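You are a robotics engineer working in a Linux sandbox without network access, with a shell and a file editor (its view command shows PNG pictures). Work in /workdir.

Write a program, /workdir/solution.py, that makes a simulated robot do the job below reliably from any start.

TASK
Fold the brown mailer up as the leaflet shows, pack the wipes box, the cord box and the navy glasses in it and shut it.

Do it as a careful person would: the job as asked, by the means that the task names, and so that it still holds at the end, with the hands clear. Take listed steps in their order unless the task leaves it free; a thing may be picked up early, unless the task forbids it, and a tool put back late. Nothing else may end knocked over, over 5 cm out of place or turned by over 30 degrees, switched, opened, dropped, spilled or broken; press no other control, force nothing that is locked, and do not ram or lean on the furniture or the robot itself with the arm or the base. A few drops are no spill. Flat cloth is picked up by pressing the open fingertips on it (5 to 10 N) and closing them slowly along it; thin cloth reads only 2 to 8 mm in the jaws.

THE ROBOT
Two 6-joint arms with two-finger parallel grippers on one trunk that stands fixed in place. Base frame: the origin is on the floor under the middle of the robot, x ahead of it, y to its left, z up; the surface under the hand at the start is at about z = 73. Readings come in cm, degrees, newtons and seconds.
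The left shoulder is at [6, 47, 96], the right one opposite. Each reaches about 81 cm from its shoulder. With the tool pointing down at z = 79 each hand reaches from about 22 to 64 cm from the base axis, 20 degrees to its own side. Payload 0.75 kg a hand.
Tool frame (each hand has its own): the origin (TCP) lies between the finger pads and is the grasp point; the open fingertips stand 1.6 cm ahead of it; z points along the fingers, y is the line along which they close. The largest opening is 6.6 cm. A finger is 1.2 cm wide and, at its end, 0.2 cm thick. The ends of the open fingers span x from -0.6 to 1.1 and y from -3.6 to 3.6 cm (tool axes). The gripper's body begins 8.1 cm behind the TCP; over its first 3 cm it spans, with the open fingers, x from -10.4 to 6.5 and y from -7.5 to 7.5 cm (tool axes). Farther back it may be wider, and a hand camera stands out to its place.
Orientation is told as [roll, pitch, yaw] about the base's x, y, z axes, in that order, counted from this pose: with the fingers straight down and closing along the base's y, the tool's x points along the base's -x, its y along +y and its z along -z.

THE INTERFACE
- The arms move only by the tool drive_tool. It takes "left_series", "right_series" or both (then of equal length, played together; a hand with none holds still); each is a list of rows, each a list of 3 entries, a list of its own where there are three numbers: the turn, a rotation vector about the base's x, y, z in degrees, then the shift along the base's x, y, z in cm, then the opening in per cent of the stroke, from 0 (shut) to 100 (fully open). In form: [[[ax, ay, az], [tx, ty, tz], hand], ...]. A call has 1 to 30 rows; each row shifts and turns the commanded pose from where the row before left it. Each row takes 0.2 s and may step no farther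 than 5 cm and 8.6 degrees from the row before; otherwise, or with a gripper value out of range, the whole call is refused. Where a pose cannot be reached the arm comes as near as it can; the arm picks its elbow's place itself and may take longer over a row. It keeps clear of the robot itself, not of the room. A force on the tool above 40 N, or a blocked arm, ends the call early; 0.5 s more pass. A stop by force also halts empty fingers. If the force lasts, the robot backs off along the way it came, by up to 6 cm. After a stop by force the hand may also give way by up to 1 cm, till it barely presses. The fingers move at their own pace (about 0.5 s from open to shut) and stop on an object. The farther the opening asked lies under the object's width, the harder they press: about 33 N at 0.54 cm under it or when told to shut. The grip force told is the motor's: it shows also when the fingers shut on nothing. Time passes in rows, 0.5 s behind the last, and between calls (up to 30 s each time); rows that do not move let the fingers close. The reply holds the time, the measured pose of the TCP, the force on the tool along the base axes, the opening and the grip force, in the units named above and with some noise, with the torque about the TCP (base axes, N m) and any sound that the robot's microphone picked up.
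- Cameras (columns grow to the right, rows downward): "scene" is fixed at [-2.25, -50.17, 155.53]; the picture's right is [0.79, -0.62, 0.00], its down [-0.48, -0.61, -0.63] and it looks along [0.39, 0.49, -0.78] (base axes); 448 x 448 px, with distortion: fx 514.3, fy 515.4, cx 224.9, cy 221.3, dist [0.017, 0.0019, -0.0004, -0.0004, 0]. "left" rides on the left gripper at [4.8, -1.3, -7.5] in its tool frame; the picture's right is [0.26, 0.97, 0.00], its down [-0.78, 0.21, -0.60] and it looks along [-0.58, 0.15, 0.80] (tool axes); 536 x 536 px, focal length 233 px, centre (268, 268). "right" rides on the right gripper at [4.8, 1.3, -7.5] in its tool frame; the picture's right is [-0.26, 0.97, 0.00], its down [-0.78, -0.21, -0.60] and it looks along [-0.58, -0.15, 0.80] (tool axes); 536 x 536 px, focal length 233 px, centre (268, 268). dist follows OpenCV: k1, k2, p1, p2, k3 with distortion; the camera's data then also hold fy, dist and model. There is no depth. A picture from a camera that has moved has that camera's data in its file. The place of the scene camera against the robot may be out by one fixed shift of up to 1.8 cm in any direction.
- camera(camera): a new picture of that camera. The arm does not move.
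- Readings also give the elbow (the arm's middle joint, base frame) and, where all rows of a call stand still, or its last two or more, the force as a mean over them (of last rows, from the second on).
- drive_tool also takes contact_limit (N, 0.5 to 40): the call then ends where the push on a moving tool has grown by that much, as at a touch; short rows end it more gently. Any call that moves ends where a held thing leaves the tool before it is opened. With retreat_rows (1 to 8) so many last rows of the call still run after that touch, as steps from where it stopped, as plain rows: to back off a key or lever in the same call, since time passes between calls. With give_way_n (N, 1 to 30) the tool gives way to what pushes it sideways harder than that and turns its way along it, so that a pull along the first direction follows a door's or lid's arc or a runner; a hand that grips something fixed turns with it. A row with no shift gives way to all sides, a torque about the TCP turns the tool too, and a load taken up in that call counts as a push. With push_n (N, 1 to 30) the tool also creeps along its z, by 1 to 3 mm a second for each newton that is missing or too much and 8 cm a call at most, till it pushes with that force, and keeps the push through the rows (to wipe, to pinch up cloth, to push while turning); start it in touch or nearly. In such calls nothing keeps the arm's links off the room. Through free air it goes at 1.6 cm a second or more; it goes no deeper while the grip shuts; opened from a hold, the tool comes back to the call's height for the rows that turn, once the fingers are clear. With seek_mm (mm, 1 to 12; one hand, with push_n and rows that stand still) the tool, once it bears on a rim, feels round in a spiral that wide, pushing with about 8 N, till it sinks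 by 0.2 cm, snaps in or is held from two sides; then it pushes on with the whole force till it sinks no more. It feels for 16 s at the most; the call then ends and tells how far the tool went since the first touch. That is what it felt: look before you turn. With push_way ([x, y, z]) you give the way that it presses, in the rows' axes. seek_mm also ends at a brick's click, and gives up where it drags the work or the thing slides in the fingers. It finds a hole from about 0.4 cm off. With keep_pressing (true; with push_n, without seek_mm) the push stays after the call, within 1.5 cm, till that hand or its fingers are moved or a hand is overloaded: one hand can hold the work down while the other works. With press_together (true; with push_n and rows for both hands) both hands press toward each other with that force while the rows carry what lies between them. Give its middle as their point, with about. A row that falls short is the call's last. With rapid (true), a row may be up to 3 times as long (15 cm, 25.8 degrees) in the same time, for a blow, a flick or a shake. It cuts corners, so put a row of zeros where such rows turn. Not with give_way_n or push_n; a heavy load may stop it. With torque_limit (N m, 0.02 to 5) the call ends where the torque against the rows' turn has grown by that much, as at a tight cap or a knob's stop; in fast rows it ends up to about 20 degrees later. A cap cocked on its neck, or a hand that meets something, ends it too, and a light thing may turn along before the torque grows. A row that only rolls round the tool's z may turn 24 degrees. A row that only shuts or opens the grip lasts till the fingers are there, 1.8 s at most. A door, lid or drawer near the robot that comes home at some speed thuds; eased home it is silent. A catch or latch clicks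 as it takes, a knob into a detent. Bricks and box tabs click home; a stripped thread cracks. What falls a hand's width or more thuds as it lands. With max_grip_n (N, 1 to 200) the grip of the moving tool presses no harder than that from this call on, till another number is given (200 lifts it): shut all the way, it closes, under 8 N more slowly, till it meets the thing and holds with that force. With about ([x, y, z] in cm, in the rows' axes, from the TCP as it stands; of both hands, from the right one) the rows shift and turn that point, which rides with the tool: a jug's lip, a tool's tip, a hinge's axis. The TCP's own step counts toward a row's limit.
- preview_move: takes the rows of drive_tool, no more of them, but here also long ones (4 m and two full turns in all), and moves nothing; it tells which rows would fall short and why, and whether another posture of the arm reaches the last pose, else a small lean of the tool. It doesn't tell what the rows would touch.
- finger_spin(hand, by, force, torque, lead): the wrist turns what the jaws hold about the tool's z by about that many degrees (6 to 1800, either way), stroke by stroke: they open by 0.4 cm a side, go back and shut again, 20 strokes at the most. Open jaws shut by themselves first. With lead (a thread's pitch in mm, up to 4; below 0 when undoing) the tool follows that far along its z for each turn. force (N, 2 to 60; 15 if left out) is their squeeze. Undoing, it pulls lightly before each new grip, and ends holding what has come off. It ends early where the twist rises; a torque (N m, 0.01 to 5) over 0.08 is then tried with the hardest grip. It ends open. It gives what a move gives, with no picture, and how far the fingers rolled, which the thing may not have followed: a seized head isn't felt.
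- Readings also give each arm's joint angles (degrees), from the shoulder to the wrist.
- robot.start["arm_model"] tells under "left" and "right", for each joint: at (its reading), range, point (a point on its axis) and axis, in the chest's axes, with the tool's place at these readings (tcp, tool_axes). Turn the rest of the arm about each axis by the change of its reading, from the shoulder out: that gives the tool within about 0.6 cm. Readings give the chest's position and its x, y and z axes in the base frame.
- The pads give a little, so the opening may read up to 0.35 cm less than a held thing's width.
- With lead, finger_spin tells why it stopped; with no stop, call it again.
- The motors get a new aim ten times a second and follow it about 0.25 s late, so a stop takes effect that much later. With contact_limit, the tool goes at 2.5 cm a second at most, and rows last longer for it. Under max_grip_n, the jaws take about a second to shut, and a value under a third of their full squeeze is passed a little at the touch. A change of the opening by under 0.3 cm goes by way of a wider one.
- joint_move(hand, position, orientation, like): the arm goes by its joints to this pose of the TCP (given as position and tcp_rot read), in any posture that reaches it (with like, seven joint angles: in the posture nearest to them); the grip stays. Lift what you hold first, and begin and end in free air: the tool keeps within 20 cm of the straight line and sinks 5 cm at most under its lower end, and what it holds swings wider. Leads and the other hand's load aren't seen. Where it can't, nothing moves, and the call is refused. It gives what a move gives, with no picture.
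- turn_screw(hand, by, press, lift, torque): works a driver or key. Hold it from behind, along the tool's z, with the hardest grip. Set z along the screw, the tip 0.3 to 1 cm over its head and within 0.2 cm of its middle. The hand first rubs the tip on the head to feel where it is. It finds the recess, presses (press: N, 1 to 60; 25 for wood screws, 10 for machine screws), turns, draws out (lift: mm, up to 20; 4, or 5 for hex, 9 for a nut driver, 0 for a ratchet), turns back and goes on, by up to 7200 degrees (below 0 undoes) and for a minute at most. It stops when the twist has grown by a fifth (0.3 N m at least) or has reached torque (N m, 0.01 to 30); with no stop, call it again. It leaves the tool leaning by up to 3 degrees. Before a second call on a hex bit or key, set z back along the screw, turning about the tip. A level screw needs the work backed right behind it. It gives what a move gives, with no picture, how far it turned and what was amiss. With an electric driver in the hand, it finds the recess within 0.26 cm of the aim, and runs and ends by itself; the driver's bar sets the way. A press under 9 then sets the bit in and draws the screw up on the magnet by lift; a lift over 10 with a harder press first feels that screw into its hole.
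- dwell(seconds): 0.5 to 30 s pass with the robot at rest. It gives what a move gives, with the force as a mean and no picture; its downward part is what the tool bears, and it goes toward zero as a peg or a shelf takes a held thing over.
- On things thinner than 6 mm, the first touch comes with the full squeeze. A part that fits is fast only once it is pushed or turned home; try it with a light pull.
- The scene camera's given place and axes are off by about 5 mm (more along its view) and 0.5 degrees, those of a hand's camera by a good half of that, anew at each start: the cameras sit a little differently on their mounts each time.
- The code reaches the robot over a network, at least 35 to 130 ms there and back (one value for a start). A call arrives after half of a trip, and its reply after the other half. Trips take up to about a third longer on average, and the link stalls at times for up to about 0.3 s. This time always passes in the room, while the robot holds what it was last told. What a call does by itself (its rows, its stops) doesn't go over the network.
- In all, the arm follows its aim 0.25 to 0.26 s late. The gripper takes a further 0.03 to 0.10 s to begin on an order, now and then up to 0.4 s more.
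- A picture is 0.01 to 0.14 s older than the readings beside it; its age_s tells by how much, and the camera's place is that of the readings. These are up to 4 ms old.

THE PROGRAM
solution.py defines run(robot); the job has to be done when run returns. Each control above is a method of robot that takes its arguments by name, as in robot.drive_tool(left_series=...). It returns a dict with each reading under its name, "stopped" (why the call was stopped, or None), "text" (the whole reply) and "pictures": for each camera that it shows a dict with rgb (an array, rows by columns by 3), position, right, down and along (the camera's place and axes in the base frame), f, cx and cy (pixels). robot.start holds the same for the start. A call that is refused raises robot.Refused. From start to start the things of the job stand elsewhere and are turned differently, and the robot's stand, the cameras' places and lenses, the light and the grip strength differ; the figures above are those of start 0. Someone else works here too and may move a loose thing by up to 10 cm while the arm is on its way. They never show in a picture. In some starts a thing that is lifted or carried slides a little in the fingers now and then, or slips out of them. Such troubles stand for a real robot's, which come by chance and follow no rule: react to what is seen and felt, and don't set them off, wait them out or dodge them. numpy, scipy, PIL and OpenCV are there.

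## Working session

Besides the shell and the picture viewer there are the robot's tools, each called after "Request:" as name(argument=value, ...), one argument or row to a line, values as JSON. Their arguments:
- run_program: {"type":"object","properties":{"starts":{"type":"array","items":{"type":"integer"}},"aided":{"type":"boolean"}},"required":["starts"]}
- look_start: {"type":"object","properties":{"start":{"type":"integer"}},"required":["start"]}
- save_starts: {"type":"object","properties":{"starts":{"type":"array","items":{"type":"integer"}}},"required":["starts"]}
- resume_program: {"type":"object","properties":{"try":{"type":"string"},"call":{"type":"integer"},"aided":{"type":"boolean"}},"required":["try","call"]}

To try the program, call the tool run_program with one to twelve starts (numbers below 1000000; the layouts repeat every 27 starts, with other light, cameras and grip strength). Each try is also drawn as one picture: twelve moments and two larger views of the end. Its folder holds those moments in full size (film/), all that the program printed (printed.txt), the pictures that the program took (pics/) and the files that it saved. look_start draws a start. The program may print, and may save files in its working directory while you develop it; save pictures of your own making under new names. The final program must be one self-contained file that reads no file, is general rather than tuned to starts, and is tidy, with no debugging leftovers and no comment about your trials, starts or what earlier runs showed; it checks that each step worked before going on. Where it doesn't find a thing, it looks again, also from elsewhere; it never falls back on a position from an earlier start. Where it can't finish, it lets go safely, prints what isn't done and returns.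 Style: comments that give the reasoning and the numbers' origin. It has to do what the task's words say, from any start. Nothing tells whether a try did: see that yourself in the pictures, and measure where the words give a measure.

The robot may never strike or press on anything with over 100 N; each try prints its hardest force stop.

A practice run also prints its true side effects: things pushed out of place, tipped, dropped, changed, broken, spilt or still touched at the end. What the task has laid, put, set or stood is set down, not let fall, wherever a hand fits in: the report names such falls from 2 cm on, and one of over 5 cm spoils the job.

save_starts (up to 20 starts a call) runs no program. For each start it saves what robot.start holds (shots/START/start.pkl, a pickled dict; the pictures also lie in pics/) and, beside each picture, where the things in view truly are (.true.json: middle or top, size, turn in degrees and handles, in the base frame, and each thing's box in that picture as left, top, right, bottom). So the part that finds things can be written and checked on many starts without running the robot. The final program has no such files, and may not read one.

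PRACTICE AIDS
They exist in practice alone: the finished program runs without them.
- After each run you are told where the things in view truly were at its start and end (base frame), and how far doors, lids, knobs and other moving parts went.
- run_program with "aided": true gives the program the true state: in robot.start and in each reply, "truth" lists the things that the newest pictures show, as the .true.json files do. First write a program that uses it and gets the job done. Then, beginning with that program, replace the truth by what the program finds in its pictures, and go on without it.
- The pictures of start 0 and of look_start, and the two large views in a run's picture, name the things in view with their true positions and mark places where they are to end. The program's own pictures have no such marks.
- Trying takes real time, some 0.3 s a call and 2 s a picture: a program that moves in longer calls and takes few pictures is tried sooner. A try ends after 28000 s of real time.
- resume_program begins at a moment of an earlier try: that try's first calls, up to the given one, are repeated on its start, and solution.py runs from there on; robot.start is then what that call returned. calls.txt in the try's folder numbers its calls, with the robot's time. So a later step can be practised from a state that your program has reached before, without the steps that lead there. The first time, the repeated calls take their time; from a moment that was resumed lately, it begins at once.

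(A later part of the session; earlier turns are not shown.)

Request:
run_program(
  starts=[70,71,72,73,74,75,77,78,79,80,91,94],
  aided=true,
)

```text
start 70: the program ran to its end; ended at 1177 s after 570 calls; force stops 1, the hardest at 40 N; side effects: none; picture: runs/085_start70/film.png
truly, at the start (base frame, cm): brown mailer middle [31.2, 5.3, 73.1], turned -98.0 degrees; wipes box middle [52.5, -21.2, 73.8], turned -75.0 degrees; brown mailer inside top [31.6, 5.3, 73.3], turned -98.0 degrees; cord box middle [50.0, 30.8, 73.8], turned -130.0 degrees; navy glasses middle [30.5, -26.8, 74.3], turned -22.0 degrees; brown mailer right wall top middle [29.0, -11.0, 73.1], turned to -0.0 degrees (shut 90.0, open 0.0); brown mailer right outer wall middle [29.5, -7.6, 73.1], turned to -0.0 degrees (shut 90.0, open 0.0); brown mailer right inner wall middle [28.6, -14.4, 73.1], turned to -0.0 degrees (shut 90.0, open 0.0); brown mailer right back ear middle [37.7, -7.4, 73.1], turned to 0.0 degrees (shut 90.0, open 0.0); brown mailer left outer wall middle [32.9, 18.2, 73.1], turned to -0.0 degrees (shut 90.0, open 0.0); brown mailer left back ear middle [40.8, 15.9, 73.1], turned to 0.0 degrees (shut 90.0, open 0.0); brown mailer left wall top middle [33.4, 21.7, 73.1], turned to -0.0 degrees (shut 90.0, open 0.0); brown mailer right lid wing middle [46.0, -7.8, 73.1], turned to 0.0 degrees (shut 90.0, open 0.0); brown mailer right front ear middle [21.6, -5.3, 73.1], turned to -0.0 degrees (shut 90.0, open 0.0); brown mailer back wall middle [39.4, 4.2, 73.1], turned to -0.0 degrees (shut 90.0, open 0.0); navy glasses right temple middle [30.3, -25.8, 73.8], turned to 87.6 degrees (shut 88.0, open 0.0)
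truly, at the end (base frame, cm): brown mailer left wall top middle [39.5, 12.4, 79.4], turned to 94.9 degrees (shut 90.0, open 0.0); brown mailer right wall top middle [39.6, -6.6, 79.4], turned to 94.4 degrees (shut 90.0, open 0.0); brown mailer left outer wall middle [39.5, 12.7, 76.3], turned to 89.6 degrees (shut 90.0, open 0.0); brown mailer right outer wall middle [39.6, -7.0, 76.3], turned to 89.6 degrees (shut 90.0, open 0.0); brown mailer left lid wing middle [39.6, 11.3, 76.9], turned to 97.0 degrees (shut 90.0, open 0.0); brown mailer right lid wing middle [39.7, -5.3, 77.0], turned to 103.0 degrees (shut 90.0, open 0.0); brown mailer left inner wall middle [39.5, 12.0, 76.3], turned to 84.4 degrees (shut 90.0, open 0.0); brown mailer right inner wall middle [39.6, -6.3, 76.3], turned to 84.9 degrees (shut 90.0, open 0.0); brown mailer right front ear middle [36.5, -6.7, 76.3], turned to 89.4 degrees (shut 90.0, open 0.0); brown mailer lid middle [39.6, 2.9, 79.2], turned to 91.4 degrees (shut 90.0, open 0.0); brown mailer back wall middle [44.6, 2.9, 76.3], turned to 91.2 degrees (shut 90.0, open 0.0); brown mailer tuck flap middle [34.6, 2.8, 76.2], turned to 88.1 degrees (shut 90.0, open 0.0); brown mailer front wall middle [34.2, 2.8, 76.3], turned to 86.4 degrees (shut 90.0, open 0.0); sun stick middle [26.3, -41.5, 74.2], turned -94.0 degrees; orange sunglasses middle [34.6, -44.9, 73.9], turned -87.0 degrees; blue tray middle [49.5, -45.0, 74.7], turned -90.0 degrees
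truly, parts that move: brown mailer right wall top turns from 90 (shut) to 0 (open) degrees: -0 at the start, -1 to 98.6 on the way, 94.4 at the end; brown mailer right outer wall turns from 90 (shut) to 0 (open) degrees: -0 at the start, -0.6 to 90.3 on the way, 89.6 at the end; brown mailer right inner wall turns from 90 (shut) to 0 (open) degrees: -0 at the start, -0.2 to 108.6 on the way, 84.9 at the end; brown mailer right back ear turns from 90 (shut) to 0 (open) degrees: 0 at the start, -76.6 to 161.2 on the way, 89.5 at the end; brown mailer left outer wall turns from 90 (shut) to 0 (open) degrees: -0 at the start, -0.1 to 90.1 on the way, 89.6 at the end; brown mailer left back ear turns from 90 (shut) to 0 (open) degrees: 0 at the start, -76.6 to 162.8 on the way, 89.5 at the end; brown mailer left wall top turns from 90 (shut) to 0 (open) degrees: -0 at the start, -0.6 to 98.7 on the way, 94.9 at the end; brown mailer right lid wing turns from 90 (shut) to 0 (open) degrees: 0 at the start, -0.3 to 172 on the way, 103 at the end
END 1177s real 1981s; halted ! pack('navy glasses',) 1

start 71: the program ran to its end; ended at 1228 s after 589 calls; force stops 0; side effects: none; picture: runs/085_start71/film.png
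truly, at the start (base frame, cm): brown mailer middle [23.3, 1.8, 73.1], turned -82.0 degrees; wipes box middle [43.7, -27.0, 73.8], turned 149.0 degrees; brown mailer inside top [23.7, 1.9, 73.3], turned -82.0 degrees; cord box middle [48.7, 18.2, 73.8], turned -164.0 degrees; navy glasses middle [28.1, -29.1, 74.3], turned 24.0 degrees; brown mailer back wall middle [31.6, 3.0, 73.1], turned to -0.0 degrees (shut 90.0, open 0.0); brown mailer lid middle [39.6, 4.2, 73.1], turned to -0.0 degrees (shut 90.0, open 0.0); brown mailer left lid wing middle [38.0, 15.0, 73.1], turned to 0.0 degrees (shut 90.0, open 0.0); brown mailer left back ear middle [29.7, 14.6, 73.1], turned to 0.0 degrees (shut 90.0, open 0.0); brown mailer tuck flap middle [47.3, 5.3, 73.1], turned to -0.0 degrees (shut 90.0, open 0.0); brown mailer right lid wing middle [41.2, -6.7, 73.1], turned to 0.0 degrees (shut 90.0, open 0.0); brown mailer right back ear middle [33.1, -8.7, 73.1], turned to 0.0 degrees (shut 90.0, open 0.0); brown mailer left outer wall middle [21.5, 14.7, 73.1], turned to -0.0 degrees (shut 90.0, open 0.0); brown mailer left wall top middle [21.0, 18.1, 73.1], turned to -0.0 degrees (shut 90.0, open 0.0); brown mailer right outer wall middle [25.2, -11.1, 73.1], turned to -0.0 degrees (shut 90.0, open 0.0); brown mailer front wall middle [15.2, 0.6, 73.1], turned to -0.0 degrees (shut 90.0, open 0.0)
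truly, at the end (base frame, cm): cord box middle [38.2, 7.2, 74.1], turned -3.0 degrees; brown mailer left wall top middle [38.4, 13.8, 79.4], turned to 94.9 degrees (shut 90.0, open 0.0); brown mailer right wall top middle [38.0, -5.2, 79.4], turned to 92.7 degrees (shut 90.0, open 0.0); brown mailer left lid wing middle [38.4, 10.9, 78.4], turned to 156.5 degrees (shut 90.0, open 0.0); brown mailer left outer wall middle [38.4, 14.2, 76.3], turned to 89.6 degrees (shut 90.0, open 0.0); brown mailer right lid wing middle [38.1, -4.0, 77.1], turned to 98.2 degrees (shut 90.0, open 0.0); brown mailer right outer wall middle [38.0, -5.5, 76.3], turned to 89.6 degrees (shut 90.0, open 0.0); brown mailer left inner wall middle [38.4, 13.5, 76.3], turned to 84.5 degrees (shut 90.0, open 0.0); brown mailer right inner wall middle [38.0, -4.8, 76.4], turned to 86.7 degrees (shut 90.0, open 0.0); brown mailer left front ear middle [35.3, 13.9, 76.3], turned to 89.4 degrees (shut 90.0, open 0.0); brown mailer lid middle [38.2, 4.3, 79.4], turned to 89.9 degrees (shut 90.0, open 0.0); brown mailer back wall middle [43.3, 4.2, 76.3], turned to 91.2 degrees (shut 90.0, open 0.0); brown mailer tuck flap middle [33.3, 4.4, 76.4], turned to 89.5 degrees (shut 90.0, open 0.0); brown mailer front wall middle [32.9, 4.4, 76.3], turned to 86.0 degrees (shut 90.0, open 0.0); leaflet middle [71.2, -4.6, 86.3], turned -89.0 degrees; blue tray middle [44.5, -50.0, 74.7], turned -90.0 degrees
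truly, parts that move: brown mailer back wall turns from 90 (shut) to 0 (open) degrees: -0 at the start, -0 to 162.1 on the way, 91.2 at the end; brown mailer lid turns from 90 (shut) to 0 (open) degrees: -0 at the start, -47.6 to 91.5 on the way, 89.9 at the end; brown mailer left lid wing turns from 90 (shut) to 0 (open) degrees: 0 at the start, -0.1 to 172 on the way, 156.5 at the end; brown mailer left back ear turns from 90 (shut) to 0 (open) degrees: 0 at the start, -76.2 to 158.7 on the way, 89.5 at the end; brown mailer tuck flap turns from 90 (shut) to 0 (open) degrees: -0 at the start, -0.7 to 116.2 on the way, 89.5 at the end; brown mailer right lid wing turns from 90 (shut) to 0 (open) degrees: 0 at the start, -0.1 to 172 on the way, 98.2 at the end; brown mailer right back ear turns from 90 (shut) to 0 (open) degrees: 0 at the start, -76.2 to 162.6 on the way, 89.5 at the end; brown mailer left outer wall turns from 90 (shut) to 0 (open) degrees: -0 at the start, -0.1 to 90.3 on the way, 89.6 at the end
END 1228s real 2043s; the cord box is no longer where it was move_aside('cord box')) 1

start 72: the program ran to its end; ended at 1137 s after 549 calls; force stops 0; side effects: none; picture: runs/085_start72/film.png
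truly, at the start (base frame, cm): brown mailer middle [30.8, -4.6, 73.1], turned -65.0 degrees; wipes box middle [56.8, -35.0, 73.8], turned -42.0 degrees; brown mailer inside top [31.1, -4.5, 73.3], turned -65.0 degrees; cord box middle [58.6, 22.0, 73.8], turned 28.0 degrees; navy glasses middle [40.5, -37.5, 74.3], turned -15.0 degrees; brown mailer right inner wall middle [39.2, -22.6, 73.1], turned to -0.0 degrees (shut 90.0, open 0.0); navy glasses right temple middle [40.2, -36.5, 73.8], turned to 87.6 degrees (shut 88.0, open 0.0); brown mailer right wall top middle [37.8, -19.6, 73.1], turned to -0.0 degrees (shut 90.0, open 0.0); navy glasses left temple middle [41.2, -36.7, 73.2], turned to 85.0 degrees (shut 85.0, open 0.0); brown mailer right outer wall middle [36.3, -16.4, 73.1], turned to -0.0 degrees (shut 90.0, open 0.0); brown mailer right front ear middle [28.4, -18.8, 73.1], turned to -0.0 degrees (shut 90.0, open 0.0); brown mailer back wall middle [38.3, -1.1, 73.1], turned to -0.0 degrees (shut 90.0, open 0.0); brown mailer left back ear middle [33.1, 9.5, 73.1], turned to 0.0 degrees (shut 90.0, open 0.0); brown mailer right back ear middle [43.2, -11.8, 73.1], turned to 0.0 degrees (shut 90.0, open 0.0); brown mailer lid middle [45.7, 2.4, 73.1], turned to -0.0 degrees (shut 90.0, open 0.0); brown mailer left outer wall middle [25.2, 7.1, 73.1], turned to -0.0 degrees (shut 90.0, open 0.0)
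truly, at the end (base frame, cm): brown mailer left wall top middle [40.1, 8.8, 79.4], turned to 94.9 degrees (shut 90.0, open 0.0); brown mailer right wall top middle [40.9, -10.2, 79.4], turned to 92.7 degrees (shut 90.0, open 0.0); brown mailer left outer wall middle [40.1, 9.1, 76.3], turned to 89.6 degrees (shut 90.0, open 0.0); brown mailer left lid wing middle [40.3, 7.7, 76.9], turned to 96.9 degrees (shut 90.0, open 0.0); brown mailer left inner wall middle [40.1, 8.4, 76.3], turned to 84.5 degrees (shut 90.0, open 0.0); brown mailer right outer wall middle [40.9, -10.6, 76.3], turned to 89.6 degrees (shut 90.0, open 0.0); brown mailer right lid wing middle [41.0, -8.9, 77.0], turned to 103.0 degrees (shut 90.0, open 0.0); brown mailer right inner wall middle [40.9, -9.8, 76.4], turned to 86.6 degrees (shut 90.0, open 0.0); brown mailer lid middle [40.5, -0.7, 79.2], turned to 91.4 degrees (shut 90.0, open 0.0); brown mailer back wall middle [45.6, -0.5, 76.3], turned to 91.2 degrees (shut 90.0, open 0.0); brown mailer tuck flap middle [35.6, -0.9, 76.2], turned to 88.1 degrees (shut 90.0, open 0.0); brown mailer front wall middle [35.2, -0.9, 76.3], turned to 87.7 degrees (shut 90.0, open 0.0); leaflet middle [75.1, -3.5, 86.3], turned -93.0 degrees; sun stick middle [26.3, -51.5, 74.2], turned -94.0 degrees; orange sunglasses middle [34.6, -54.9, 73.9], turned -87.0 degrees; blue tray middle [49.5, -55.0, 74.7], turned -90.0 degrees
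truly, parts that move: brown mailer right inner wall turns from 90 (shut) to 0 (open) degrees: -0 at the start, -0 to 110.6 on the way, 86.6 at the end; navy glasses right temple turns from 88 (shut) to 0 (open) degrees: 87.6 at the start, 87.5 to 87.7 on the way, 87.6 at the end; brown mailer right wall top turns from 90 (shut) to 0 (open) degrees: -0 at the start, -0.3 to 98.7 on the way, 92.7 at the end; navy glasses left temple turns from 85 (shut) to 0 (open) degrees: 85 at the start, 84.7 to 85 on the way, 85 at the end; brown mailer right outer wall turns from 90 (shut) to 0 (open) degrees: -0 at the start, -0.1 to 90.3 on the way, 89.6 at the end; brown mailer right front ear turns from 90 (shut) to 0 (open) degrees: -0 at the start, -74.6 to 172 on the way, 89.4 at the end; brown mailer back wall turns from 90 (shut) to 0 (open) degrees: -0 at the start, -0 to 161.9 on the way, 91.2 at the end; brown mailer left back ear turns from 90 (shut) to 0 (open) degrees: 0 at the start, -75.3 to 160.2 on the way, 89.5 at the end
END 1136s real 1880s;

start 73: the program ran to its end; ended at 1172 s after 554 calls; force stops 0; side effects: none; picture: runs/085_start73/film.png
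truly, at the start (base frame, cm): brown mailer middle [36.2, 0.2, 73.1], turned -59.0 degrees; wipes box middle [62.2, -20.8, 73.8], turned -98.0 degrees; brown mailer inside top [36.5, 0.4, 73.3], turned -59.0 degrees; cord box middle [53.9, 32.4, 73.8], turned -155.0 degrees; navy glasses middle [40.0, -29.0, 74.3], turned 27.0 degrees; brown mailer left back ear middle [37.1, 14.5, 73.1], turned to 0.0 degrees (shut 90.0, open 0.0); brown mailer left lid wing middle [44.6, 18.1, 73.1], turned to 0.0 degrees (shut 90.0, open 0.0); brown mailer left outer wall middle [29.5, 11.3, 73.1], turned to -0.0 degrees (shut 90.0, open 0.0); brown mailer left wall top middle [27.7, 14.3, 73.1], turned to -0.0 degrees (shut 90.0, open 0.0); brown mailer back wall middle [43.3, 4.5, 73.1], turned to -0.0 degrees (shut 90.0, open 0.0); brown mailer left inner wall middle [25.9, 17.2, 73.1], turned to -0.0 degrees (shut 90.0, open 0.0); brown mailer lid middle [50.3, 8.7, 73.1], turned to -0.0 degrees (shut 90.0, open 0.0); brown mailer left front ear middle [23.1, 6.0, 73.1], turned to -0.0 degrees (shut 90.0, open 0.0); brown mailer tuck flap middle [56.9, 12.7, 73.1], turned to -0.0 degrees (shut 90.0, open 0.0); brown mailer right front ear middle [35.3, -14.1, 73.1], turned to -0.0 degrees (shut 90.0, open 0.0); brown mailer front wall middle [29.1, -4.1, 73.1], turned to 0.0 degrees (shut 90.0, open 0.0)
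truly, at the end (base frame, cm): brown mailer left wall top middle [38.7, 11.9, 79.4], turned to 93.4 degrees (shut 90.0, open 0.0); brown mailer right wall top middle [39.5, -7.1, 79.4], turned to 91.5 degrees (shut 90.0, open 0.0); brown mailer left outer wall middle [38.7, 12.2, 76.3], turned to 89.6 degrees (shut 90.0, open 0.0); brown mailer left lid wing middle [38.9, 10.8, 76.9], turned to 97.4 degrees (shut 90.0, open 0.0); brown mailer right outer wall middle [39.5, -7.5, 76.3], turned to 89.6 degrees (shut 90.0, open 0.0); brown mailer left inner wall middle [38.7, 11.5, 76.3], turned to 85.9 degrees (shut 90.0, open 0.0); brown mailer right lid wing middle [39.6, -5.8, 77.0], turned to 102.8 degrees (shut 90.0, open 0.0); brown mailer right front ear middle [36.3, -7.3, 76.3], turned to 89.4 degrees (shut 90.0, open 0.0); brown mailer right inner wall middle [39.4, -6.8, 76.4], turned to 87.9 degrees (shut 90.0, open 0.0); brown mailer left front ear middle [35.6, 11.7, 76.3], turned to 89.4 degrees (shut 90.0, open 0.0); brown mailer lid middle [39.1, 2.4, 79.2], turned to 91.4 degrees (shut 90.0, open 0.0); brown mailer tuck flap middle [34.2, 2.2, 76.2], turned to 88.1 degrees (shut 90.0, open 0.0); brown mailer front wall middle [33.7, 2.2, 76.3], turned to 85.6 degrees (shut 90.0, open 0.0); brown mailer back wall middle [44.2, 2.6, 76.3], turned to 91.2 degrees (shut 90.0, open 0.0); sun stick middle [31.3, -41.5, 74.2], turned -94.0 degrees; orange sunglasses middle [39.6, -44.9, 73.9], turned -87.0 degrees
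truly, parts that move: brown mailer left back ear turns from 90 (shut) to 0 (open) degrees: 0 at the start, -76.4 to 164.1 on the way, 89.5 at the end; brown mailer left lid wing turns from 90 (shut) to 0 (open) degrees: 0 at the start, -0.3 to 172 on the way, 97.4 at the end; brown mailer left outer wall turns from 90 (shut) to 0 (open) degrees: -0 at the start, -0.1 to 90.3 on the way, 89.6 at the end; brown mailer left wall top turns from 90 (shut) to 0 (open) degrees: -0 at the start, -0.5 to 98.7 on the way, 93.4 at the end; brown mailer back wall turns from 90 (shut) to 0 (open) degrees: -0 at the start, -0 to 162.2 on the way, 91.2 at the end; brown mailer left inner wall turns from 90 (shut) to 0 (open) degrees: -0 at the start, -0.1 to 110.3 on the way, 85.9 at the end; brown mailer lid turns from 90 (shut) to 0 (open) degrees: -0 at the start, -47.6 to 91.4 on the way, 91.4 at the end; brown mailer left front ear turns from 90 (shut) to 0 (open) degrees: -0 at the start, -75.8 to 172 on the way, 89.4 at the end
END 1172s real 1947s;

start 74: the program ran to its end; ended at 1211 s after 582 calls; force stops 1, the hardest at 40 N; side effects: none; picture: runs/085_start74/film.png
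truly, at the start (base frame, cm): brown mailer middle [32.7, 4.1, 73.1], turned -59.0 degrees; wipes box middle [56.0, -20.4, 73.8], turned 2.0 degrees; brown mailer inside top [33.0, 4.3, 73.3], turned -59.0 degrees; cord box middle [47.3, 30.8, 73.8], turned -144.0 degrees; navy glasses middle [31.4, -23.0, 74.3], turned 32.0 degrees; navy glasses right temple middle [30.5, -22.5, 73.8], turned to 87.6 degrees (shut 88.0, open 0.0); navy glasses left temple middle [31.3, -22.0, 73.2], turned to 85.0 degrees (shut 85.0, open 0.0); brown mailer left back ear middle [33.7, 18.4, 73.1], turned to 0.0 degrees (shut 90.0, open 0.0); brown mailer right inner wall middle [42.8, -13.0, 73.1], turned to -0.0 degrees (shut 90.0, open 0.0); brown mailer left lid wing middle [41.2, 21.9, 73.1], turned to 0.0 degrees (shut 90.0, open 0.0); brown mailer right wall top middle [41.1, -10.1, 73.1], turned to -0.0 degrees (shut 90.0, open 0.0); brown mailer right front ear middle [31.7, -10.2, 73.1], turned to -0.0 degrees (shut 90.0, open 0.0); brown mailer right outer wall middle [39.3, -7.1, 73.1], turned to -0.0 degrees (shut 90.0, open 0.0); brown mailer back wall middle [39.9, 8.3, 73.1], turned to -0.0 degrees (shut 90.0, open 0.0); brown mailer lid middle [46.8, 12.5, 73.1], turned to -0.0 degrees (shut 90.0, open 0.0); brown mailer left outer wall middle [26.1, 15.3, 73.1], turned to -0.0 degrees (shut 90.0, open 0.0)
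truly, at the end (base frame, cm): brown mailer left wall top middle [38.6, 13.4, 79.4], turned to 94.0 degrees (shut 90.0, open 0.0); brown mailer right wall top middle [40.2, -5.6, 79.4], turned to 94.1 degrees (shut 90.0, open 0.0); brown mailer left outer wall middle [38.6, 13.7, 76.3], turned to 89.6 degrees (shut 90.0, open 0.0); brown mailer left lid wing middle [38.9, 12.3, 76.9], turned to 97.6 degrees (shut 90.0, open 0.0); brown mailer right outer wall middle [40.2, -5.9, 76.3], turned to 89.6 degrees (shut 90.0, open 0.0); brown mailer left inner wall middle [38.7, 13.0, 76.3], turned to 85.3 degrees (shut 90.0, open 0.0); brown mailer right front ear middle [37.1, -5.8, 76.4], turned to 89.4 degrees (shut 90.0, open 0.0); brown mailer right lid wing middle [40.3, -4.2, 77.0], turned to 103.0 degrees (shut 90.0, open 0.0); brown mailer right inner wall middle [40.2, -5.2, 76.3], turned to 85.2 degrees (shut 90.0, open 0.0); brown mailer left front ear middle [35.5, 13.1, 76.4], turned to 89.4 degrees (shut 90.0, open 0.0); brown mailer lid middle [39.5, 3.9, 79.2], turned to 91.4 degrees (shut 90.0, open 0.0); brown mailer back wall middle [44.5, 4.3, 76.3], turned to 91.2 degrees (shut 90.0, open 0.0); brown mailer tuck flap middle [34.5, 3.5, 76.2], turned to 88.0 degrees (shut 90.0, open 0.0); brown mailer front wall middle [34.0, 3.5, 76.3], turned to 84.7 degrees (shut 90.0, open 0.0); orange sunglasses middle [34.6, -39.9, 73.9], turned -87.0 degrees; sun stick middle [26.3, -36.5, 74.2], turned -94.0 degrees
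truly, parts that move: navy glasses right temple turns from 88 (shut) to 0 (open) degrees: 87.6 at the start, 87.3 to 87.7 on the way, 87.6 at the end; navy glasses left temple turns from 85 (shut) to 0 (open) degrees: 85 at the start, 84.3 to 85 on the way, 85 at the end; brown mailer left back ear turns from 90 (shut) to 0 (open) degrees: 0 at the start, -76.2 to 165.4 on the way, 89.5 at the end; brown mailer right inner wall turns from 90 (shut) to 0 (open) degrees: -0 at the start, -0 to 109.5 on the way, 85.2 at the end; brown mailer left lid wing turns from 90 (shut) to 0 (open) degrees: 0 at the start, 0 to 172 on the way, 97.6 at the end; brown mailer right wall top turns from 90 (shut) to 0 (open) degrees: -0 at the start, -1.2 to 98.3 on the way, 94.1 at the end; brown mailer right front ear turns from 90 (shut) to 0 (open) degrees: -0 at the start, -75.8 to 172 on the way, 89.4 at the end; brown mailer right outer wall turns from 90 (shut) to 0 (open) degrees: -0 at the start, -0.6 to 90.3 on the way, 89.6 at the end
END 1211s real 2001s; ! raise_back(1,) 1

start 75: the program ran to its end; ended at 1164 s after 555 calls; force stops 0; side effects: none; picture: runs/085_start75/film.png
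truly, at the start (base frame, cm): brown mailer middle [27.1, -0.9, 73.1], turned -107.0 degrees; wipes box middle [54.3, -26.0, 73.8], turned -55.0 degrees; brown mailer inside top [27.5, -1.0, 73.3], turned -107.0 degrees; cord box middle [54.0, 27.2, 73.8], turned 122.0 degrees; navy glasses middle [31.2, -33.4, 74.3], turned 30.0 degrees; brown mailer left outer wall middle [31.0, 11.5, 73.1], turned to -0.0 degrees (shut 90.0, open 0.0); brown mailer left wall top middle [32.0, 14.8, 73.1], turned to -0.0 degrees (shut 90.0, open 0.0); brown mailer left inner wall middle [33.0, 18.1, 73.1], turned to -0.0 degrees (shut 90.0, open 0.0); brown mailer left back ear middle [38.4, 7.9, 73.1], turned to 0.0 degrees (shut 90.0, open 0.0); brown mailer left front ear middle [22.8, 12.7, 73.1], turned to -0.0 degrees (shut 90.0, open 0.0); brown mailer right lid wing middle [39.6, -16.3, 73.1], turned to 0.0 degrees (shut 90.0, open 0.0); brown mailer right back ear middle [31.5, -14.5, 73.1], turned to 0.0 degrees (shut 90.0, open 0.0); brown mailer left lid wing middle [46.1, 4.8, 73.1], turned to 0.0 degrees (shut 90.0, open 0.0); brown mailer back wall middle [35.1, -3.4, 73.1], turned to -0.0 degrees (shut 90.0, open 0.0); navy glasses right temple middle [30.3, -33.0, 73.8], turned to 87.6 degrees (shut 88.0, open 0.0); navy glasses left temple middle [31.1, -32.5, 73.2], turned to 85.0 degrees (shut 85.0, open 0.0)
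truly, at the end (base frame, cm): brown mailer right wall top middle [40.2, -8.3, 79.4], turned to 93.5 degrees (shut 90.0, open 0.0); brown mailer left wall top middle [39.2, 10.7, 79.4], turned to 91.1 degrees (shut 90.0, open 0.0); brown mailer right outer wall middle [40.2, -8.6, 76.3], turned to 89.6 degrees (shut 90.0, open 0.0); brown mailer left outer wall middle [39.1, 11.0, 76.3], turned to 89.6 degrees (shut 90.0, open 0.0); brown mailer right front ear middle [37.0, -8.5, 76.4], turned to 89.4 degrees (shut 90.0, open 0.0); brown mailer right lid wing middle [40.2, -7.0, 77.0], turned to 102.9 degrees (shut 90.0, open 0.0); brown mailer left lid wing middle [39.4, 9.6, 76.9], turned to 97.3 degrees (shut 90.0, open 0.0); brown mailer right inner wall middle [40.1, -7.9, 76.3], turned to 85.8 degrees (shut 90.0, open 0.0); brown mailer left inner wall middle [39.2, 10.3, 76.4], turned to 88.2 degrees (shut 90.0, open 0.0); brown mailer left front ear middle [36.0, 10.5, 76.4], turned to 89.4 degrees (shut 90.0, open 0.0); brown mailer lid middle [39.7, 1.2, 79.2], turned to 91.4 degrees (shut 90.0, open 0.0); brown mailer tuck flap middle [34.8, 0.9, 76.2], turned to 88.0 degrees (shut 90.0, open 0.0); brown mailer front wall middle [34.2, 0.9, 76.3], turned to 84.6 degrees (shut 90.0, open 0.0); brown mailer back wall middle [44.7, 1.5, 76.3], turned to 91.2 degrees (shut 90.0, open 0.0); leaflet middle [70.2, 2.2, 86.3], turned -90.0 degrees; blue tray middle [44.5, -50.0, 74.7], turned -90.0 degrees
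truly, parts that move: brown mailer left outer wall turns from 90 (shut) to 0 (open) degrees: -0 at the start, -0.1 to 90.4 on the way, 89.6 at the end; brown mailer left wall top turns from 90 (shut) to 0 (open) degrees: -0 at the start, -0.7 to 99.3 on the way, 91.1 at the end; brown mailer left inner wall turns from 90 (shut) to 0 (open) degrees: -0 at the start, -0.1 to 109.2 on the way, 88.2 at the end; brown mailer left back ear turns from 90 (shut) to 0 (open) degrees: 0 at the start, -76.9 to 162 on the way, 89.5 at the end; brown mailer left front ear turns from 90 (shut) to 0 (open) degrees: -0 at the start, -72.8 to 172 on the way, 89.4 at the end; brown mailer right lid wing turns from 90 (shut) to 0 (open) degrees: 0 at the start, -0.3 to 172 on the way, 102.9 at the end; brown mailer right back ear turns from 90 (shut) to 0 (open) degrees: 0 at the start, -76.9 to 159.6 on the way, 89.5 at the end; brown mailer left lid wing turns from 90 (shut) to 0 (open) degrees: 0 at the start, 0 to 172 on the way, 97.3 at the end
END 1164s real 1972s;

start 77: the program ran to its end; ended at 1311 s after 610 calls; force stops 0; side effects: none; picture: runs/085_start77/film.png
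truly, at the start (base frame, cm): brown mailer middle [35.5, 4.5, 73.1], turned -64.0 degrees; wipes box middle [56.5, -26.2, 73.8], turned 91.0 degrees; brown mailer inside top [35.8, 4.7, 73.3], turned -64.0 degrees; cord box middle [58.7, 28.7, 73.8], turned 92.0 degrees; navy glasses middle [29.5, -22.6, 74.3], turned -26.0 degrees; brown mailer right front ear middle [33.2, -9.6, 73.1], turned to -0.0 degrees (shut 90.0, open 0.0); navy glasses right temple middle [29.4, -21.6, 73.8], turned to 87.6 degrees (shut 88.0, open 0.0); brown mailer right outer wall middle [41.1, -7.2, 73.1], turned to -0.0 degrees (shut 90.0, open 0.0); navy glasses left temple middle [30.2, -22.0, 73.2], turned to 85.0 degrees (shut 85.0, open 0.0); brown mailer right wall top middle [42.6, -10.3, 73.1], turned to -0.0 degrees (shut 90.0, open 0.0); brown mailer right inner wall middle [44.1, -13.4, 73.1], turned to -0.0 degrees (shut 90.0, open 0.0); brown mailer front wall middle [28.0, 0.9, 73.1], turned to 0.0 degrees (shut 90.0, open 0.0); brown mailer left outer wall middle [29.8, 16.2, 73.1], turned to -0.0 degrees (shut 90.0, open 0.0); brown mailer right back ear middle [47.9, -2.5, 73.1], turned to 0.0 degrees (shut 90.0, open 0.0); brown mailer left wall top middle [28.3, 19.4, 73.1], turned to -0.0 degrees (shut 90.0, open 0.0); brown mailer left back ear middle [37.7, 18.7, 73.1], turned to 0.0 degrees (shut 90.0, open 0.0)
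truly, at the end (base frame, cm): brown mailer left wall top middle [38.3, 17.2, 79.4], turned to 93.7 degrees (shut 90.0, open 0.0); brown mailer right wall top middle [39.1, -1.8, 79.4], turned to 94.3 degrees (shut 90.0, open 0.0); brown mailer left outer wall middle [38.3, 17.6, 76.3], turned to 89.6 degrees (shut 90.0, open 0.0); brown mailer right outer wall middle [39.1, -2.1, 76.3], turned to 89.6 degrees (shut 90.0, open 0.0); brown mailer left lid wing middle [38.5, 16.2, 76.9], turned to 96.3 degrees (shut 90.0, open 0.0); brown mailer right lid wing middle [39.2, -0.5, 77.0], turned to 103.0 degrees (shut 90.0, open 0.0); brown mailer left inner wall middle [38.3, 16.8, 76.3], turned to 85.6 degrees (shut 90.0, open 0.0); brown mailer right front ear middle [35.9, -1.9, 76.4], turned to 89.4 degrees (shut 90.0, open 0.0); brown mailer right inner wall middle [39.1, -1.4, 76.3], turned to 85.1 degrees (shut 90.0, open 0.0); brown mailer left front ear middle [35.1, 17.1, 76.4], turned to 89.4 degrees (shut 90.0, open 0.0); brown mailer lid middle [38.7, 7.7, 79.2], turned to 91.4 degrees (shut 90.0, open 0.0); brown mailer back wall middle [43.8, 7.9, 76.3], turned to 91.2 degrees (shut 90.0, open 0.0); brown mailer tuck flap middle [33.8, 7.5, 76.2], turned to 88.0 degrees (shut 90.0, open 0.0); brown mailer front wall middle [33.2, 7.5, 76.3], turned to 84.7 degrees (shut 90.0, open 0.0); leaflet middle [76.5, -4.6, 86.3], turned -91.0 degrees; sun stick middle [26.3, -46.5, 74.2], turned -94.0 degrees
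truly, parts that move: brown mailer right front ear turns from 90 (shut) to 0 (open) degrees: -0 at the start, -74.6 to 172 on the way, 89.4 at the end; navy glasses right temple turns from 88 (shut) to 0 (open) degrees: 87.6 at the start, 87.5 to 87.7 on the way, 87.6 at the end; brown mailer right outer wall turns from 90 (shut) to 0 (open) degrees: -0 at the start, -0.2 to 90.2 on the way, 89.6 at the end; navy glasses left temple turns from 85 (shut) to 0 (open) degrees: 85 at the start, 84.8 to 85 on the way, 85 at the end; brown mailer right wall top turns from 90 (shut) to 0 (open) degrees: -0 at the start, -1 to 99.3 on the way, 94.3 at the end; brown mailer right inner wall turns from 90 (shut) to 0 (open) degrees: -0 at the start, -0 to 109.5 on the way, 85.1 at the end; brown mailer front wall turns from 90 (shut) to 0 (open) degrees: 0 at the start, 0 to 160.1 on the way, 84.7 at the end; brown mailer left outer wall turns from 90 (shut) to 0 (open) degrees: -0 at the start, -0.1 to 90 on the way, 89.6 at the end
END 1311s real 2103s; halted ! press_back(1,) 1

start 78: the program ran to its end; ended at 1242 s after 609 calls; force stops 0; side effects: none; picture: runs/085_start78/film.png
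truly, at the start (base frame, cm): brown mailer middle [24.7, 6.8, 73.1], turned -90.0 degrees; wipes box middle [51.3, -16.0, 73.8], turned 146.0 degrees; brown mailer inside top [25.1, 6.8, 73.3], turned -90.0 degrees; cord box middle [42.2, 28.0, 73.8], turned -29.0 degrees; navy glasses middle [37.7, -18.1, 74.3], turned 19.0 degrees; brown mailer right back ear middle [32.8, -5.0, 73.1], turned to 0.0 degrees (shut 90.0, open 0.0); navy glasses right temple middle [36.9, -17.5, 73.8], turned to 87.6 degrees (shut 88.0, open 0.0); brown mailer right lid wing middle [41.1, -4.3, 73.1], turned to 0.0 degrees (shut 90.0, open 0.0); navy glasses left temple middle [37.8, -17.2, 73.2], turned to 85.0 degrees (shut 85.0, open 0.0); brown mailer right wall top middle [24.6, -9.7, 73.1], turned to -0.0 degrees (shut 90.0, open 0.0); brown mailer right outer wall middle [24.6, -6.2, 73.1], turned to -0.0 degrees (shut 90.0, open 0.0); brown mailer right inner wall middle [24.6, -13.1, 73.1], turned to -0.0 degrees (shut 90.0, open 0.0); brown mailer left back ear middle [32.9, 18.5, 73.1], turned to 0.0 degrees (shut 90.0, open 0.0); brown mailer back wall middle [33.0, 6.7, 73.1], turned to -0.0 degrees (shut 90.0, open 0.0); brown mailer left lid wing middle [41.2, 17.7, 73.1], turned to 0.0 degrees (shut 90.0, open 0.0); brown mailer left outer wall middle [24.8, 19.8, 73.1], turned to -0.0 degrees (shut 90.0, open 0.0)
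truly, at the end (base frame, cm): brown mailer middle [40.6, 0.5, 73.1], turned -88.0 degrees; brown mailer left wall top middle [40.3, 10.0, 79.4], turned to 94.7 degrees (shut 90.0, open 0.0); brown mailer right wall top middle [40.9, -9.0, 79.5], turned to 85.6 degrees (shut 90.0, open 0.0); brown mailer left outer wall middle [40.3, 10.3, 76.3], turned to 89.6 degrees (shut 90.0, open 0.0); brown mailer left lid wing middle [40.5, 8.9, 76.9], turned to 96.4 degrees (shut 90.0, open 0.0); brown mailer right outer wall middle [41.0, -9.4, 76.3], turned to 89.6 degrees (shut 90.0, open 0.0); brown mailer right front ear middle [37.8, -9.1, 76.3], turned to 89.4 degrees (shut 90.0, open 0.0); brown mailer left inner wall middle [40.3, 9.6, 76.3], turned to 84.6 degrees (shut 90.0, open 0.0); brown mailer right lid wing middle [41.0, -7.7, 77.0], turned to 103.0 degrees (shut 90.0, open 0.0); brown mailer right inner wall middle [40.9, -8.7, 76.4], turned to 93.7 degrees (shut 90.0, open 0.0); brown mailer left front ear middle [37.2, 9.9, 76.3], turned to 89.4 degrees (shut 90.0, open 0.0); brown mailer lid middle [40.6, 0.5, 79.2], turned to 91.4 degrees (shut 90.0, open 0.0); brown mailer tuck flap middle [35.7, 0.3, 76.2], turned to 88.0 degrees (shut 90.0, open 0.0); brown mailer back wall middle [45.7, 0.7, 76.3], turned to 91.2 degrees (shut 90.0, open 0.0); brown mailer front wall middle [35.2, 0.3, 76.3], turned to 85.2 degrees (shut 90.0, open 0.0); orange sunglasses middle [29.6, -39.9, 73.9], turned -87.0 degrees
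truly, parts that move: brown mailer right back ear turns from 90 (shut) to 0 (open) degrees: 0 at the start, -76.4 to 167 on the way, 89.5 at the end; navy glasses right temple turns from 88 (shut) to 0 (open) degrees: 87.6 at the start, 87.5 to 87.7 on the way, 87.6 at the end; brown mailer right lid wing turns from 90 (shut) to 0 (open) degrees: 0 at the start, 0 to 172 on the way, 103 at the end; navy glasses left temple turns from 85 (shut) to 0 (open) degrees: 85 at the start, 84.7 to 85 on the way, 85 at the end; brown mailer right wall top turns from 90 (shut) to 0 (open) degrees: -0 at the start, -0 to 98.3 on the way, 85.6 at the end; brown mailer right outer wall turns from 90 (shut) to 0 (open) degrees: -0 at the start, -0.1 to 90.4 on the way, 89.6 at the end; brown mailer right inner wall turns from 90 (shut) to 0 (open) degrees: -0 at the start, -0.1 to 110.2 on the way, 93.7 at the end; brown mailer left back ear turns from 90 (shut) to 0 (open) degrees: 0 at the start, -76.4 to 158 on the way, 89.5 at the end
END 1242s real 1990s; the wipes box is no longer where it was move_aside('wipes box')) 1

start 79: the program ran to its end; ended at 1159 s after 552 calls; force stops 0; side effects: none; picture: runs/085_start79/film.png
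truly, at the start (base frame, cm): brown mailer middle [26.0, 4.2, 73.1], turned -114.0 degrees; wipes box middle [47.3, -28.1, 73.8], turned 171.0 degrees; brown mailer inside top [26.4, 4.1, 73.3], turned -114.0 degrees; cord box middle [53.1, 21.9, 73.8], turned -31.0 degrees; navy glasses middle [31.2, -30.2, 74.3], turned 1.0 degrees; brown mailer left back ear middle [38.2, 11.7, 73.1], turned to 0.0 degrees (shut 90.0, open 0.0); brown mailer left outer wall middle [31.2, 16.1, 73.1], turned to -0.0 degrees (shut 90.0, open 0.0); brown mailer left wall top middle [32.6, 19.3, 73.1], turned to -0.0 degrees (shut 90.0, open 0.0); brown mailer left lid wing middle [45.5, 7.7, 73.1], turned to 0.0 degrees (shut 90.0, open 0.0); brown mailer left inner wall middle [34.0, 22.4, 73.1], turned to -0.0 degrees (shut 90.0, open 0.0); brown mailer back wall middle [33.7, 0.9, 73.1], turned to -0.0 degrees (shut 90.0, open 0.0); brown mailer left front ear middle [23.3, 18.2, 73.1], turned to -0.0 degrees (shut 90.0, open 0.0); brown mailer lid middle [41.1, -2.4, 73.1], turned to -0.0 degrees (shut 90.0, open 0.0); navy glasses right temple middle [30.7, -29.4, 73.8], turned to 87.6 degrees (shut 88.0, open 0.0); navy glasses left temple middle [31.7, -29.3, 73.2], turned to 85.0 degrees (shut 85.0, open 0.0); brown mailer front wall middle [18.5, 7.5, 73.1], turned to 0.0 degrees (shut 90.0, open 0.0)
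truly, at the end (base frame, cm): brown mailer left wall top middle [40.2, 14.4, 79.4], turned to 94.9 degrees (shut 90.0, open 0.0); brown mailer right wall top middle [39.5, -4.7, 79.4], turned to 94.4 degrees (shut 90.0, open 0.0); brown mailer left outer wall middle [40.2, 14.7, 76.3], turned to 89.6 degrees (shut 90.0, open 0.0); brown mailer left lid wing middle [40.3, 13.2, 76.9], turned to 97.6 degrees (shut 90.0, open 0.0); brown mailer left front ear middle [37.0, 14.5, 76.3], turned to 89.4 degrees (shut 90.0, open 0.0); brown mailer left inner wall middle [40.2, 14.0, 76.3], turned to 84.5 degrees (shut 90.0, open 0.0); brown mailer right outer wall middle [39.5, -5.0, 76.3], turned to 89.6 degrees (shut 90.0, open 0.0); brown mailer right lid wing middle [39.7, -3.3, 77.0], turned to 102.9 degrees (shut 90.0, open 0.0); brown mailer right inner wall middle [39.5, -4.3, 76.3], turned to 85.0 degrees (shut 90.0, open 0.0); brown mailer right front ear middle [36.3, -4.5, 76.3], turned to 89.4 degrees (shut 90.0, open 0.0); brown mailer lid middle [39.9, 4.8, 79.2], turned to 91.4 degrees (shut 90.0, open 0.0); brown mailer tuck flap middle [34.9, 5.0, 76.2], turned to 88.1 degrees (shut 90.0, open 0.0); brown mailer front wall middle [34.4, 5.1, 76.3], turned to 85.0 degrees (shut 90.0, open 0.0); brown mailer back wall middle [44.9, 4.7, 76.3], turned to 91.2 degrees (shut 90.0, open 0.0); leaflet middle [70.6, 0.3, 86.3], turned -89.0 degrees; blue tray middle [44.5, -50.0, 74.7], turned -90.0 degrees
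truly, parts that move: brown mailer left back ear turns from 90 (shut) to 0 (open) degrees: 0 at the start, -76.1 to 165.7 on the way, 89.5 at the end; brown mailer left outer wall turns from 90 (shut) to 0 (open) degrees: -0 at the start, -0.1 to 90.3 on the way, 89.6 at the end; brown mailer left wall top turns from 90 (shut) to 0 (open) degrees: -0 at the start, -0.1 to 98.1 on the way, 94.9 at the end; brown mailer left lid wing turns from 90 (shut) to 0 (open) degrees: 0 at the start, 0 to 172 on the way, 97.6 at the end; brown mailer left inner wall turns from 90 (shut) to 0 (open) degrees: -0 at the start, -0 to 109.2 on the way, 84.5 at the end; brown mailer back wall turns from 90 (shut) to 0 (open) degrees: -0 at the start, -0 to 162.1 on the way, 91.2 at the end; brown mailer left front ear turns from 90 (shut) to 0 (open) degrees: -0 at the start, -76.6 to 172 on the way, 89.4 at the end; brown mailer lid turns from 90 (shut) to 0 (open) degrees: -0 at the start, -47.8 to 91.4 on the way, 91.4 at the end
END 1159s real 1952s;

start 80: the program ran to its end; ended at 1227 s after 571 calls; force stops 0; side effects: none; picture: runs/085_start80/film.png
truly, at the start (base frame, cm): brown mailer middle [33.1, -8.8, 73.1], turned -95.0 degrees; wipes box middle [58.1, -27.2, 73.8], turned -100.0 degrees; brown mailer inside top [33.5, -8.8, 73.3], turned -95.0 degrees; cord box middle [51.7, 14.1, 73.8], turned 41.0 degrees; navy glasses middle [41.6, -34.7, 74.3], turned 26.0 degrees; brown mailer left wall top middle [34.7, 7.6, 73.1], turned to -0.0 degrees (shut 90.0, open 0.0); brown mailer left outer wall middle [34.4, 4.2, 73.1], turned to -0.0 degrees (shut 90.0, open 0.0); brown mailer left inner wall middle [35.0, 11.0, 73.1], turned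 to -0.0 degrees (shut 90.0, open 0.0); navy glasses right temple middle [40.8, -34.2, 73.8], turned to 87.6 degrees (shut 88.0, open 0.0); brown mailer left front ear middle [26.1, 3.7, 73.1], turned to -0.0 degrees (shut 90.0, open 0.0); brown mailer left back ear middle [42.4, 2.2, 73.1], turned to 0.0 degrees (shut 90.0, open 0.0); navy glasses left temple middle [41.6, -33.7, 73.2], turned to 85.0 degrees (shut 85.0, open 0.0); brown mailer right back ear middle [40.2, -21.2, 73.1], turned to 0.0 degrees (shut 90.0, open 0.0); brown mailer right inner wall middle [31.3, -28.6, 73.1], turned to -0.0 degrees (shut 90.0, open 0.0); brown mailer right wall top middle [31.6, -25.2, 73.1], turned to -0.0 degrees (shut 90.0, open 0.0); brown mailer right lid wing middle [48.5, -21.3, 73.1], turned to 0.0 degrees (shut 90.0, open 0.0)
truly, at the end (base frame, cm): brown mailer right wall top middle [39.8, -13.7, 79.5], turned to 86.9 degrees (shut 90.0, open 0.0); brown mailer left wall top middle [40.0, 5.4, 79.4], turned to 94.2 degrees (shut 90.0, open 0.0); brown mailer right outer wall middle [39.8, -14.0, 76.3], turned to 89.6 degrees (shut 90.0, open 0.0); brown mailer left outer wall middle [40.0, 5.7, 76.3], turned to 89.6 degrees (shut 90.0, open 0.0); brown mailer left lid wing middle [40.1, 4.3, 76.9], turned to 95.8 degrees (shut 90.0, open 0.0); brown mailer right lid wing middle [40.0, -12.3, 77.0], turned to 103.1 degrees (shut 90.0, open 0.0); brown mailer right inner wall middle [39.8, -13.3, 76.4], turned to 92.4 degrees (shut 90.0, open 0.0); brown mailer left inner wall middle [40.0, 5.0, 76.3], turned to 85.2 degrees (shut 90.0, open 0.0); brown mailer lid middle [39.9, -4.2, 79.2], turned to 91.4 degrees (shut 90.0, open 0.0); brown mailer back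 wall middle [45.0, -4.2, 76.3], turned to 91.2 degrees (shut 90.0, open 0.0); brown mailer tuck flap middle [35.0, -4.1, 76.2], turned to 88.1 degrees (shut 90.0, open 0.0); brown mailer front wall middle [34.6, -4.1, 76.3], turned to 86.7 degrees (shut 90.0, open 0.0); leaflet middle [73.8, 1.4, 86.3], turned -88.0 degrees; sun stick middle [26.3, -51.5, 74.2], turned -94.0 degrees; orange sunglasses middle [34.6, -54.9, 73.9], turned -87.0 degrees; blue tray middle [49.5, -55.0, 74.7], turned -90.0 degrees
truly, parts that move: brown mailer left wall top turns from 90 (shut) to 0 (open) degrees: -0 at the start, -0.9 to 99.7 on the way, 94.2 at the end; brown mailer left outer wall turns from 90 (shut) to 0 (open) degrees: -0 at the start, -0.2 to 90.4 on the way, 89.6 at the end; brown mailer left inner wall turns from 90 (shut) to 0 (open) degrees: -0 at the start, -0 to 110.2 on the way, 85.2 at the end; navy glasses right temple turns from 88 (shut) to 0 (open) degrees: 87.6 at the start, 87.5 to 87.7 on the way, 87.6 at the end; brown mailer left front ear turns from 90 (shut) to 0 (open) degrees: -0 at the start, -77 to 172 on the way, 89.7 at the end; brown mailer left back ear turns from 90 (shut) to 0 (open) degrees: 0 at the start, -75.4 to 160.4 on the way, 89.5 at the end; navy glasses left temple turns from 85 (shut) to 0 (open) degrees: 85 at the start, 84.7 to 85 on the way, 85 at the end; brown mailer right back ear turns from 90 (shut) to 0 (open) degrees: 0 at the start, -75.4 to 160.8 on the way, 89.5 at the end
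END 1227s real 2000s;

start 91: the program ran to its end; ended at 1258 s after 621 calls; force stops 0; side effects: none; picture: runs/085_start91/film.png
truly, at the start (base frame, cm): brown mailer middle [36.7, 7.7, 73.1], turned -77.0 degrees; wipes box middle [51.0, -13.2, 73.8], turned -22.0 degrees; brown mailer inside top [37.1, 7.8, 73.3], turned -77.0 degrees; cord box middle [57.3, 25.1, 73.8], turned -134.0 degrees; navy glasses middle [36.4, -24.9, 74.3], turned -1.0 degrees; brown mailer left outer wall middle [33.8, 20.4, 73.1], turned to -0.0 degrees (shut 90.0, open 0.0); brown mailer left front ear middle [26.1, 17.3, 73.1], turned to -0.0 degrees (shut 90.0, open 0.0); brown mailer front wall middle [28.6, 5.8, 73.1], turned to 0.0 degrees (shut 90.0, open 0.0); brown mailer left wall top middle [33.0, 23.8, 73.1], turned to -0.0 degrees (shut 90.0, open 0.0); brown mailer left back ear middle [42.0, 21.0, 73.1], turned to 0.0 degrees (shut 90.0, open 0.0); brown mailer left inner wall middle [32.2, 27.1, 73.1], turned to -0.0 degrees (shut 90.0, open 0.0); brown mailer right inner wall middle [41.2, -11.7, 73.1], turned to -0.0 degrees (shut 90.0, open 0.0); brown mailer right front ear middle [31.4, -5.6, 73.1], turned to -0.0 degrees (shut 90.0, open 0.0); navy glasses right temple middle [35.9, -24.0, 73.8], turned to 87.6 degrees (shut 88.0, open 0.0); brown mailer right wall top middle [40.4, -8.4, 73.1], turned to -0.0 degrees (shut 90.0, open 0.0); brown mailer back wall middle [44.8, 9.6, 73.1], turned to -0.0 degrees (shut 90.0, open 0.0)
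truly, at the end (base frame, cm): brown mailer right wall top middle [40.7, -3.2, 79.4], turned to 93.5 degrees (shut 90.0, open 0.0); brown mailer left wall top middle [39.8, 15.8, 79.4], turned to 94.0 degrees (shut 90.0, open 0.0); brown mailer right outer wall middle [40.7, -3.5, 76.3], turned to 89.6 degrees (shut 90.0, open 0.0); brown mailer right lid wing middle [40.8, -1.8, 77.0], turned to 103.1 degrees (shut 90.0, open 0.0); brown mailer right inner wall middle [40.7, -2.8, 76.3], turned to 85.8 degrees (shut 90.0, open 0.0); brown mailer right front ear middle [37.6, -3.3, 76.3], turned to 89.4 degrees (shut 90.0, open 0.0); brown mailer left outer wall middle [39.8, 16.2, 76.3], turned to 89.6 degrees (shut 90.0, open 0.0); brown mailer left lid wing middle [40.0, 14.8, 76.9], turned to 95.4 degrees (shut 90.0, open 0.0); brown mailer left inner wall middle [39.9, 15.5, 76.3], turned to 85.3 degrees (shut 90.0, open 0.0); brown mailer lid middle [40.3, 6.3, 79.2], turned to 91.4 degrees (shut 90.0, open 0.0); brown mailer tuck flap middle [35.4, 6.1, 76.2], turned to 88.1 degrees (shut 90.0, open 0.0); brown mailer front wall middle [34.9, 6.1, 76.3], turned to 86.3 degrees (shut 90.0, open 0.0); brown mailer back wall middle [45.4, 6.6, 76.3], turned to 91.2 degrees (shut 90.0, open 0.0); leaflet middle [74.9, -1.3, 86.3], turned -97.0 degrees; sun stick middle [26.3, -46.5, 74.2], turned -94.0 degrees; orange sunglasses middle [34.6, -49.9, 73.9], turned -87.0 degrees
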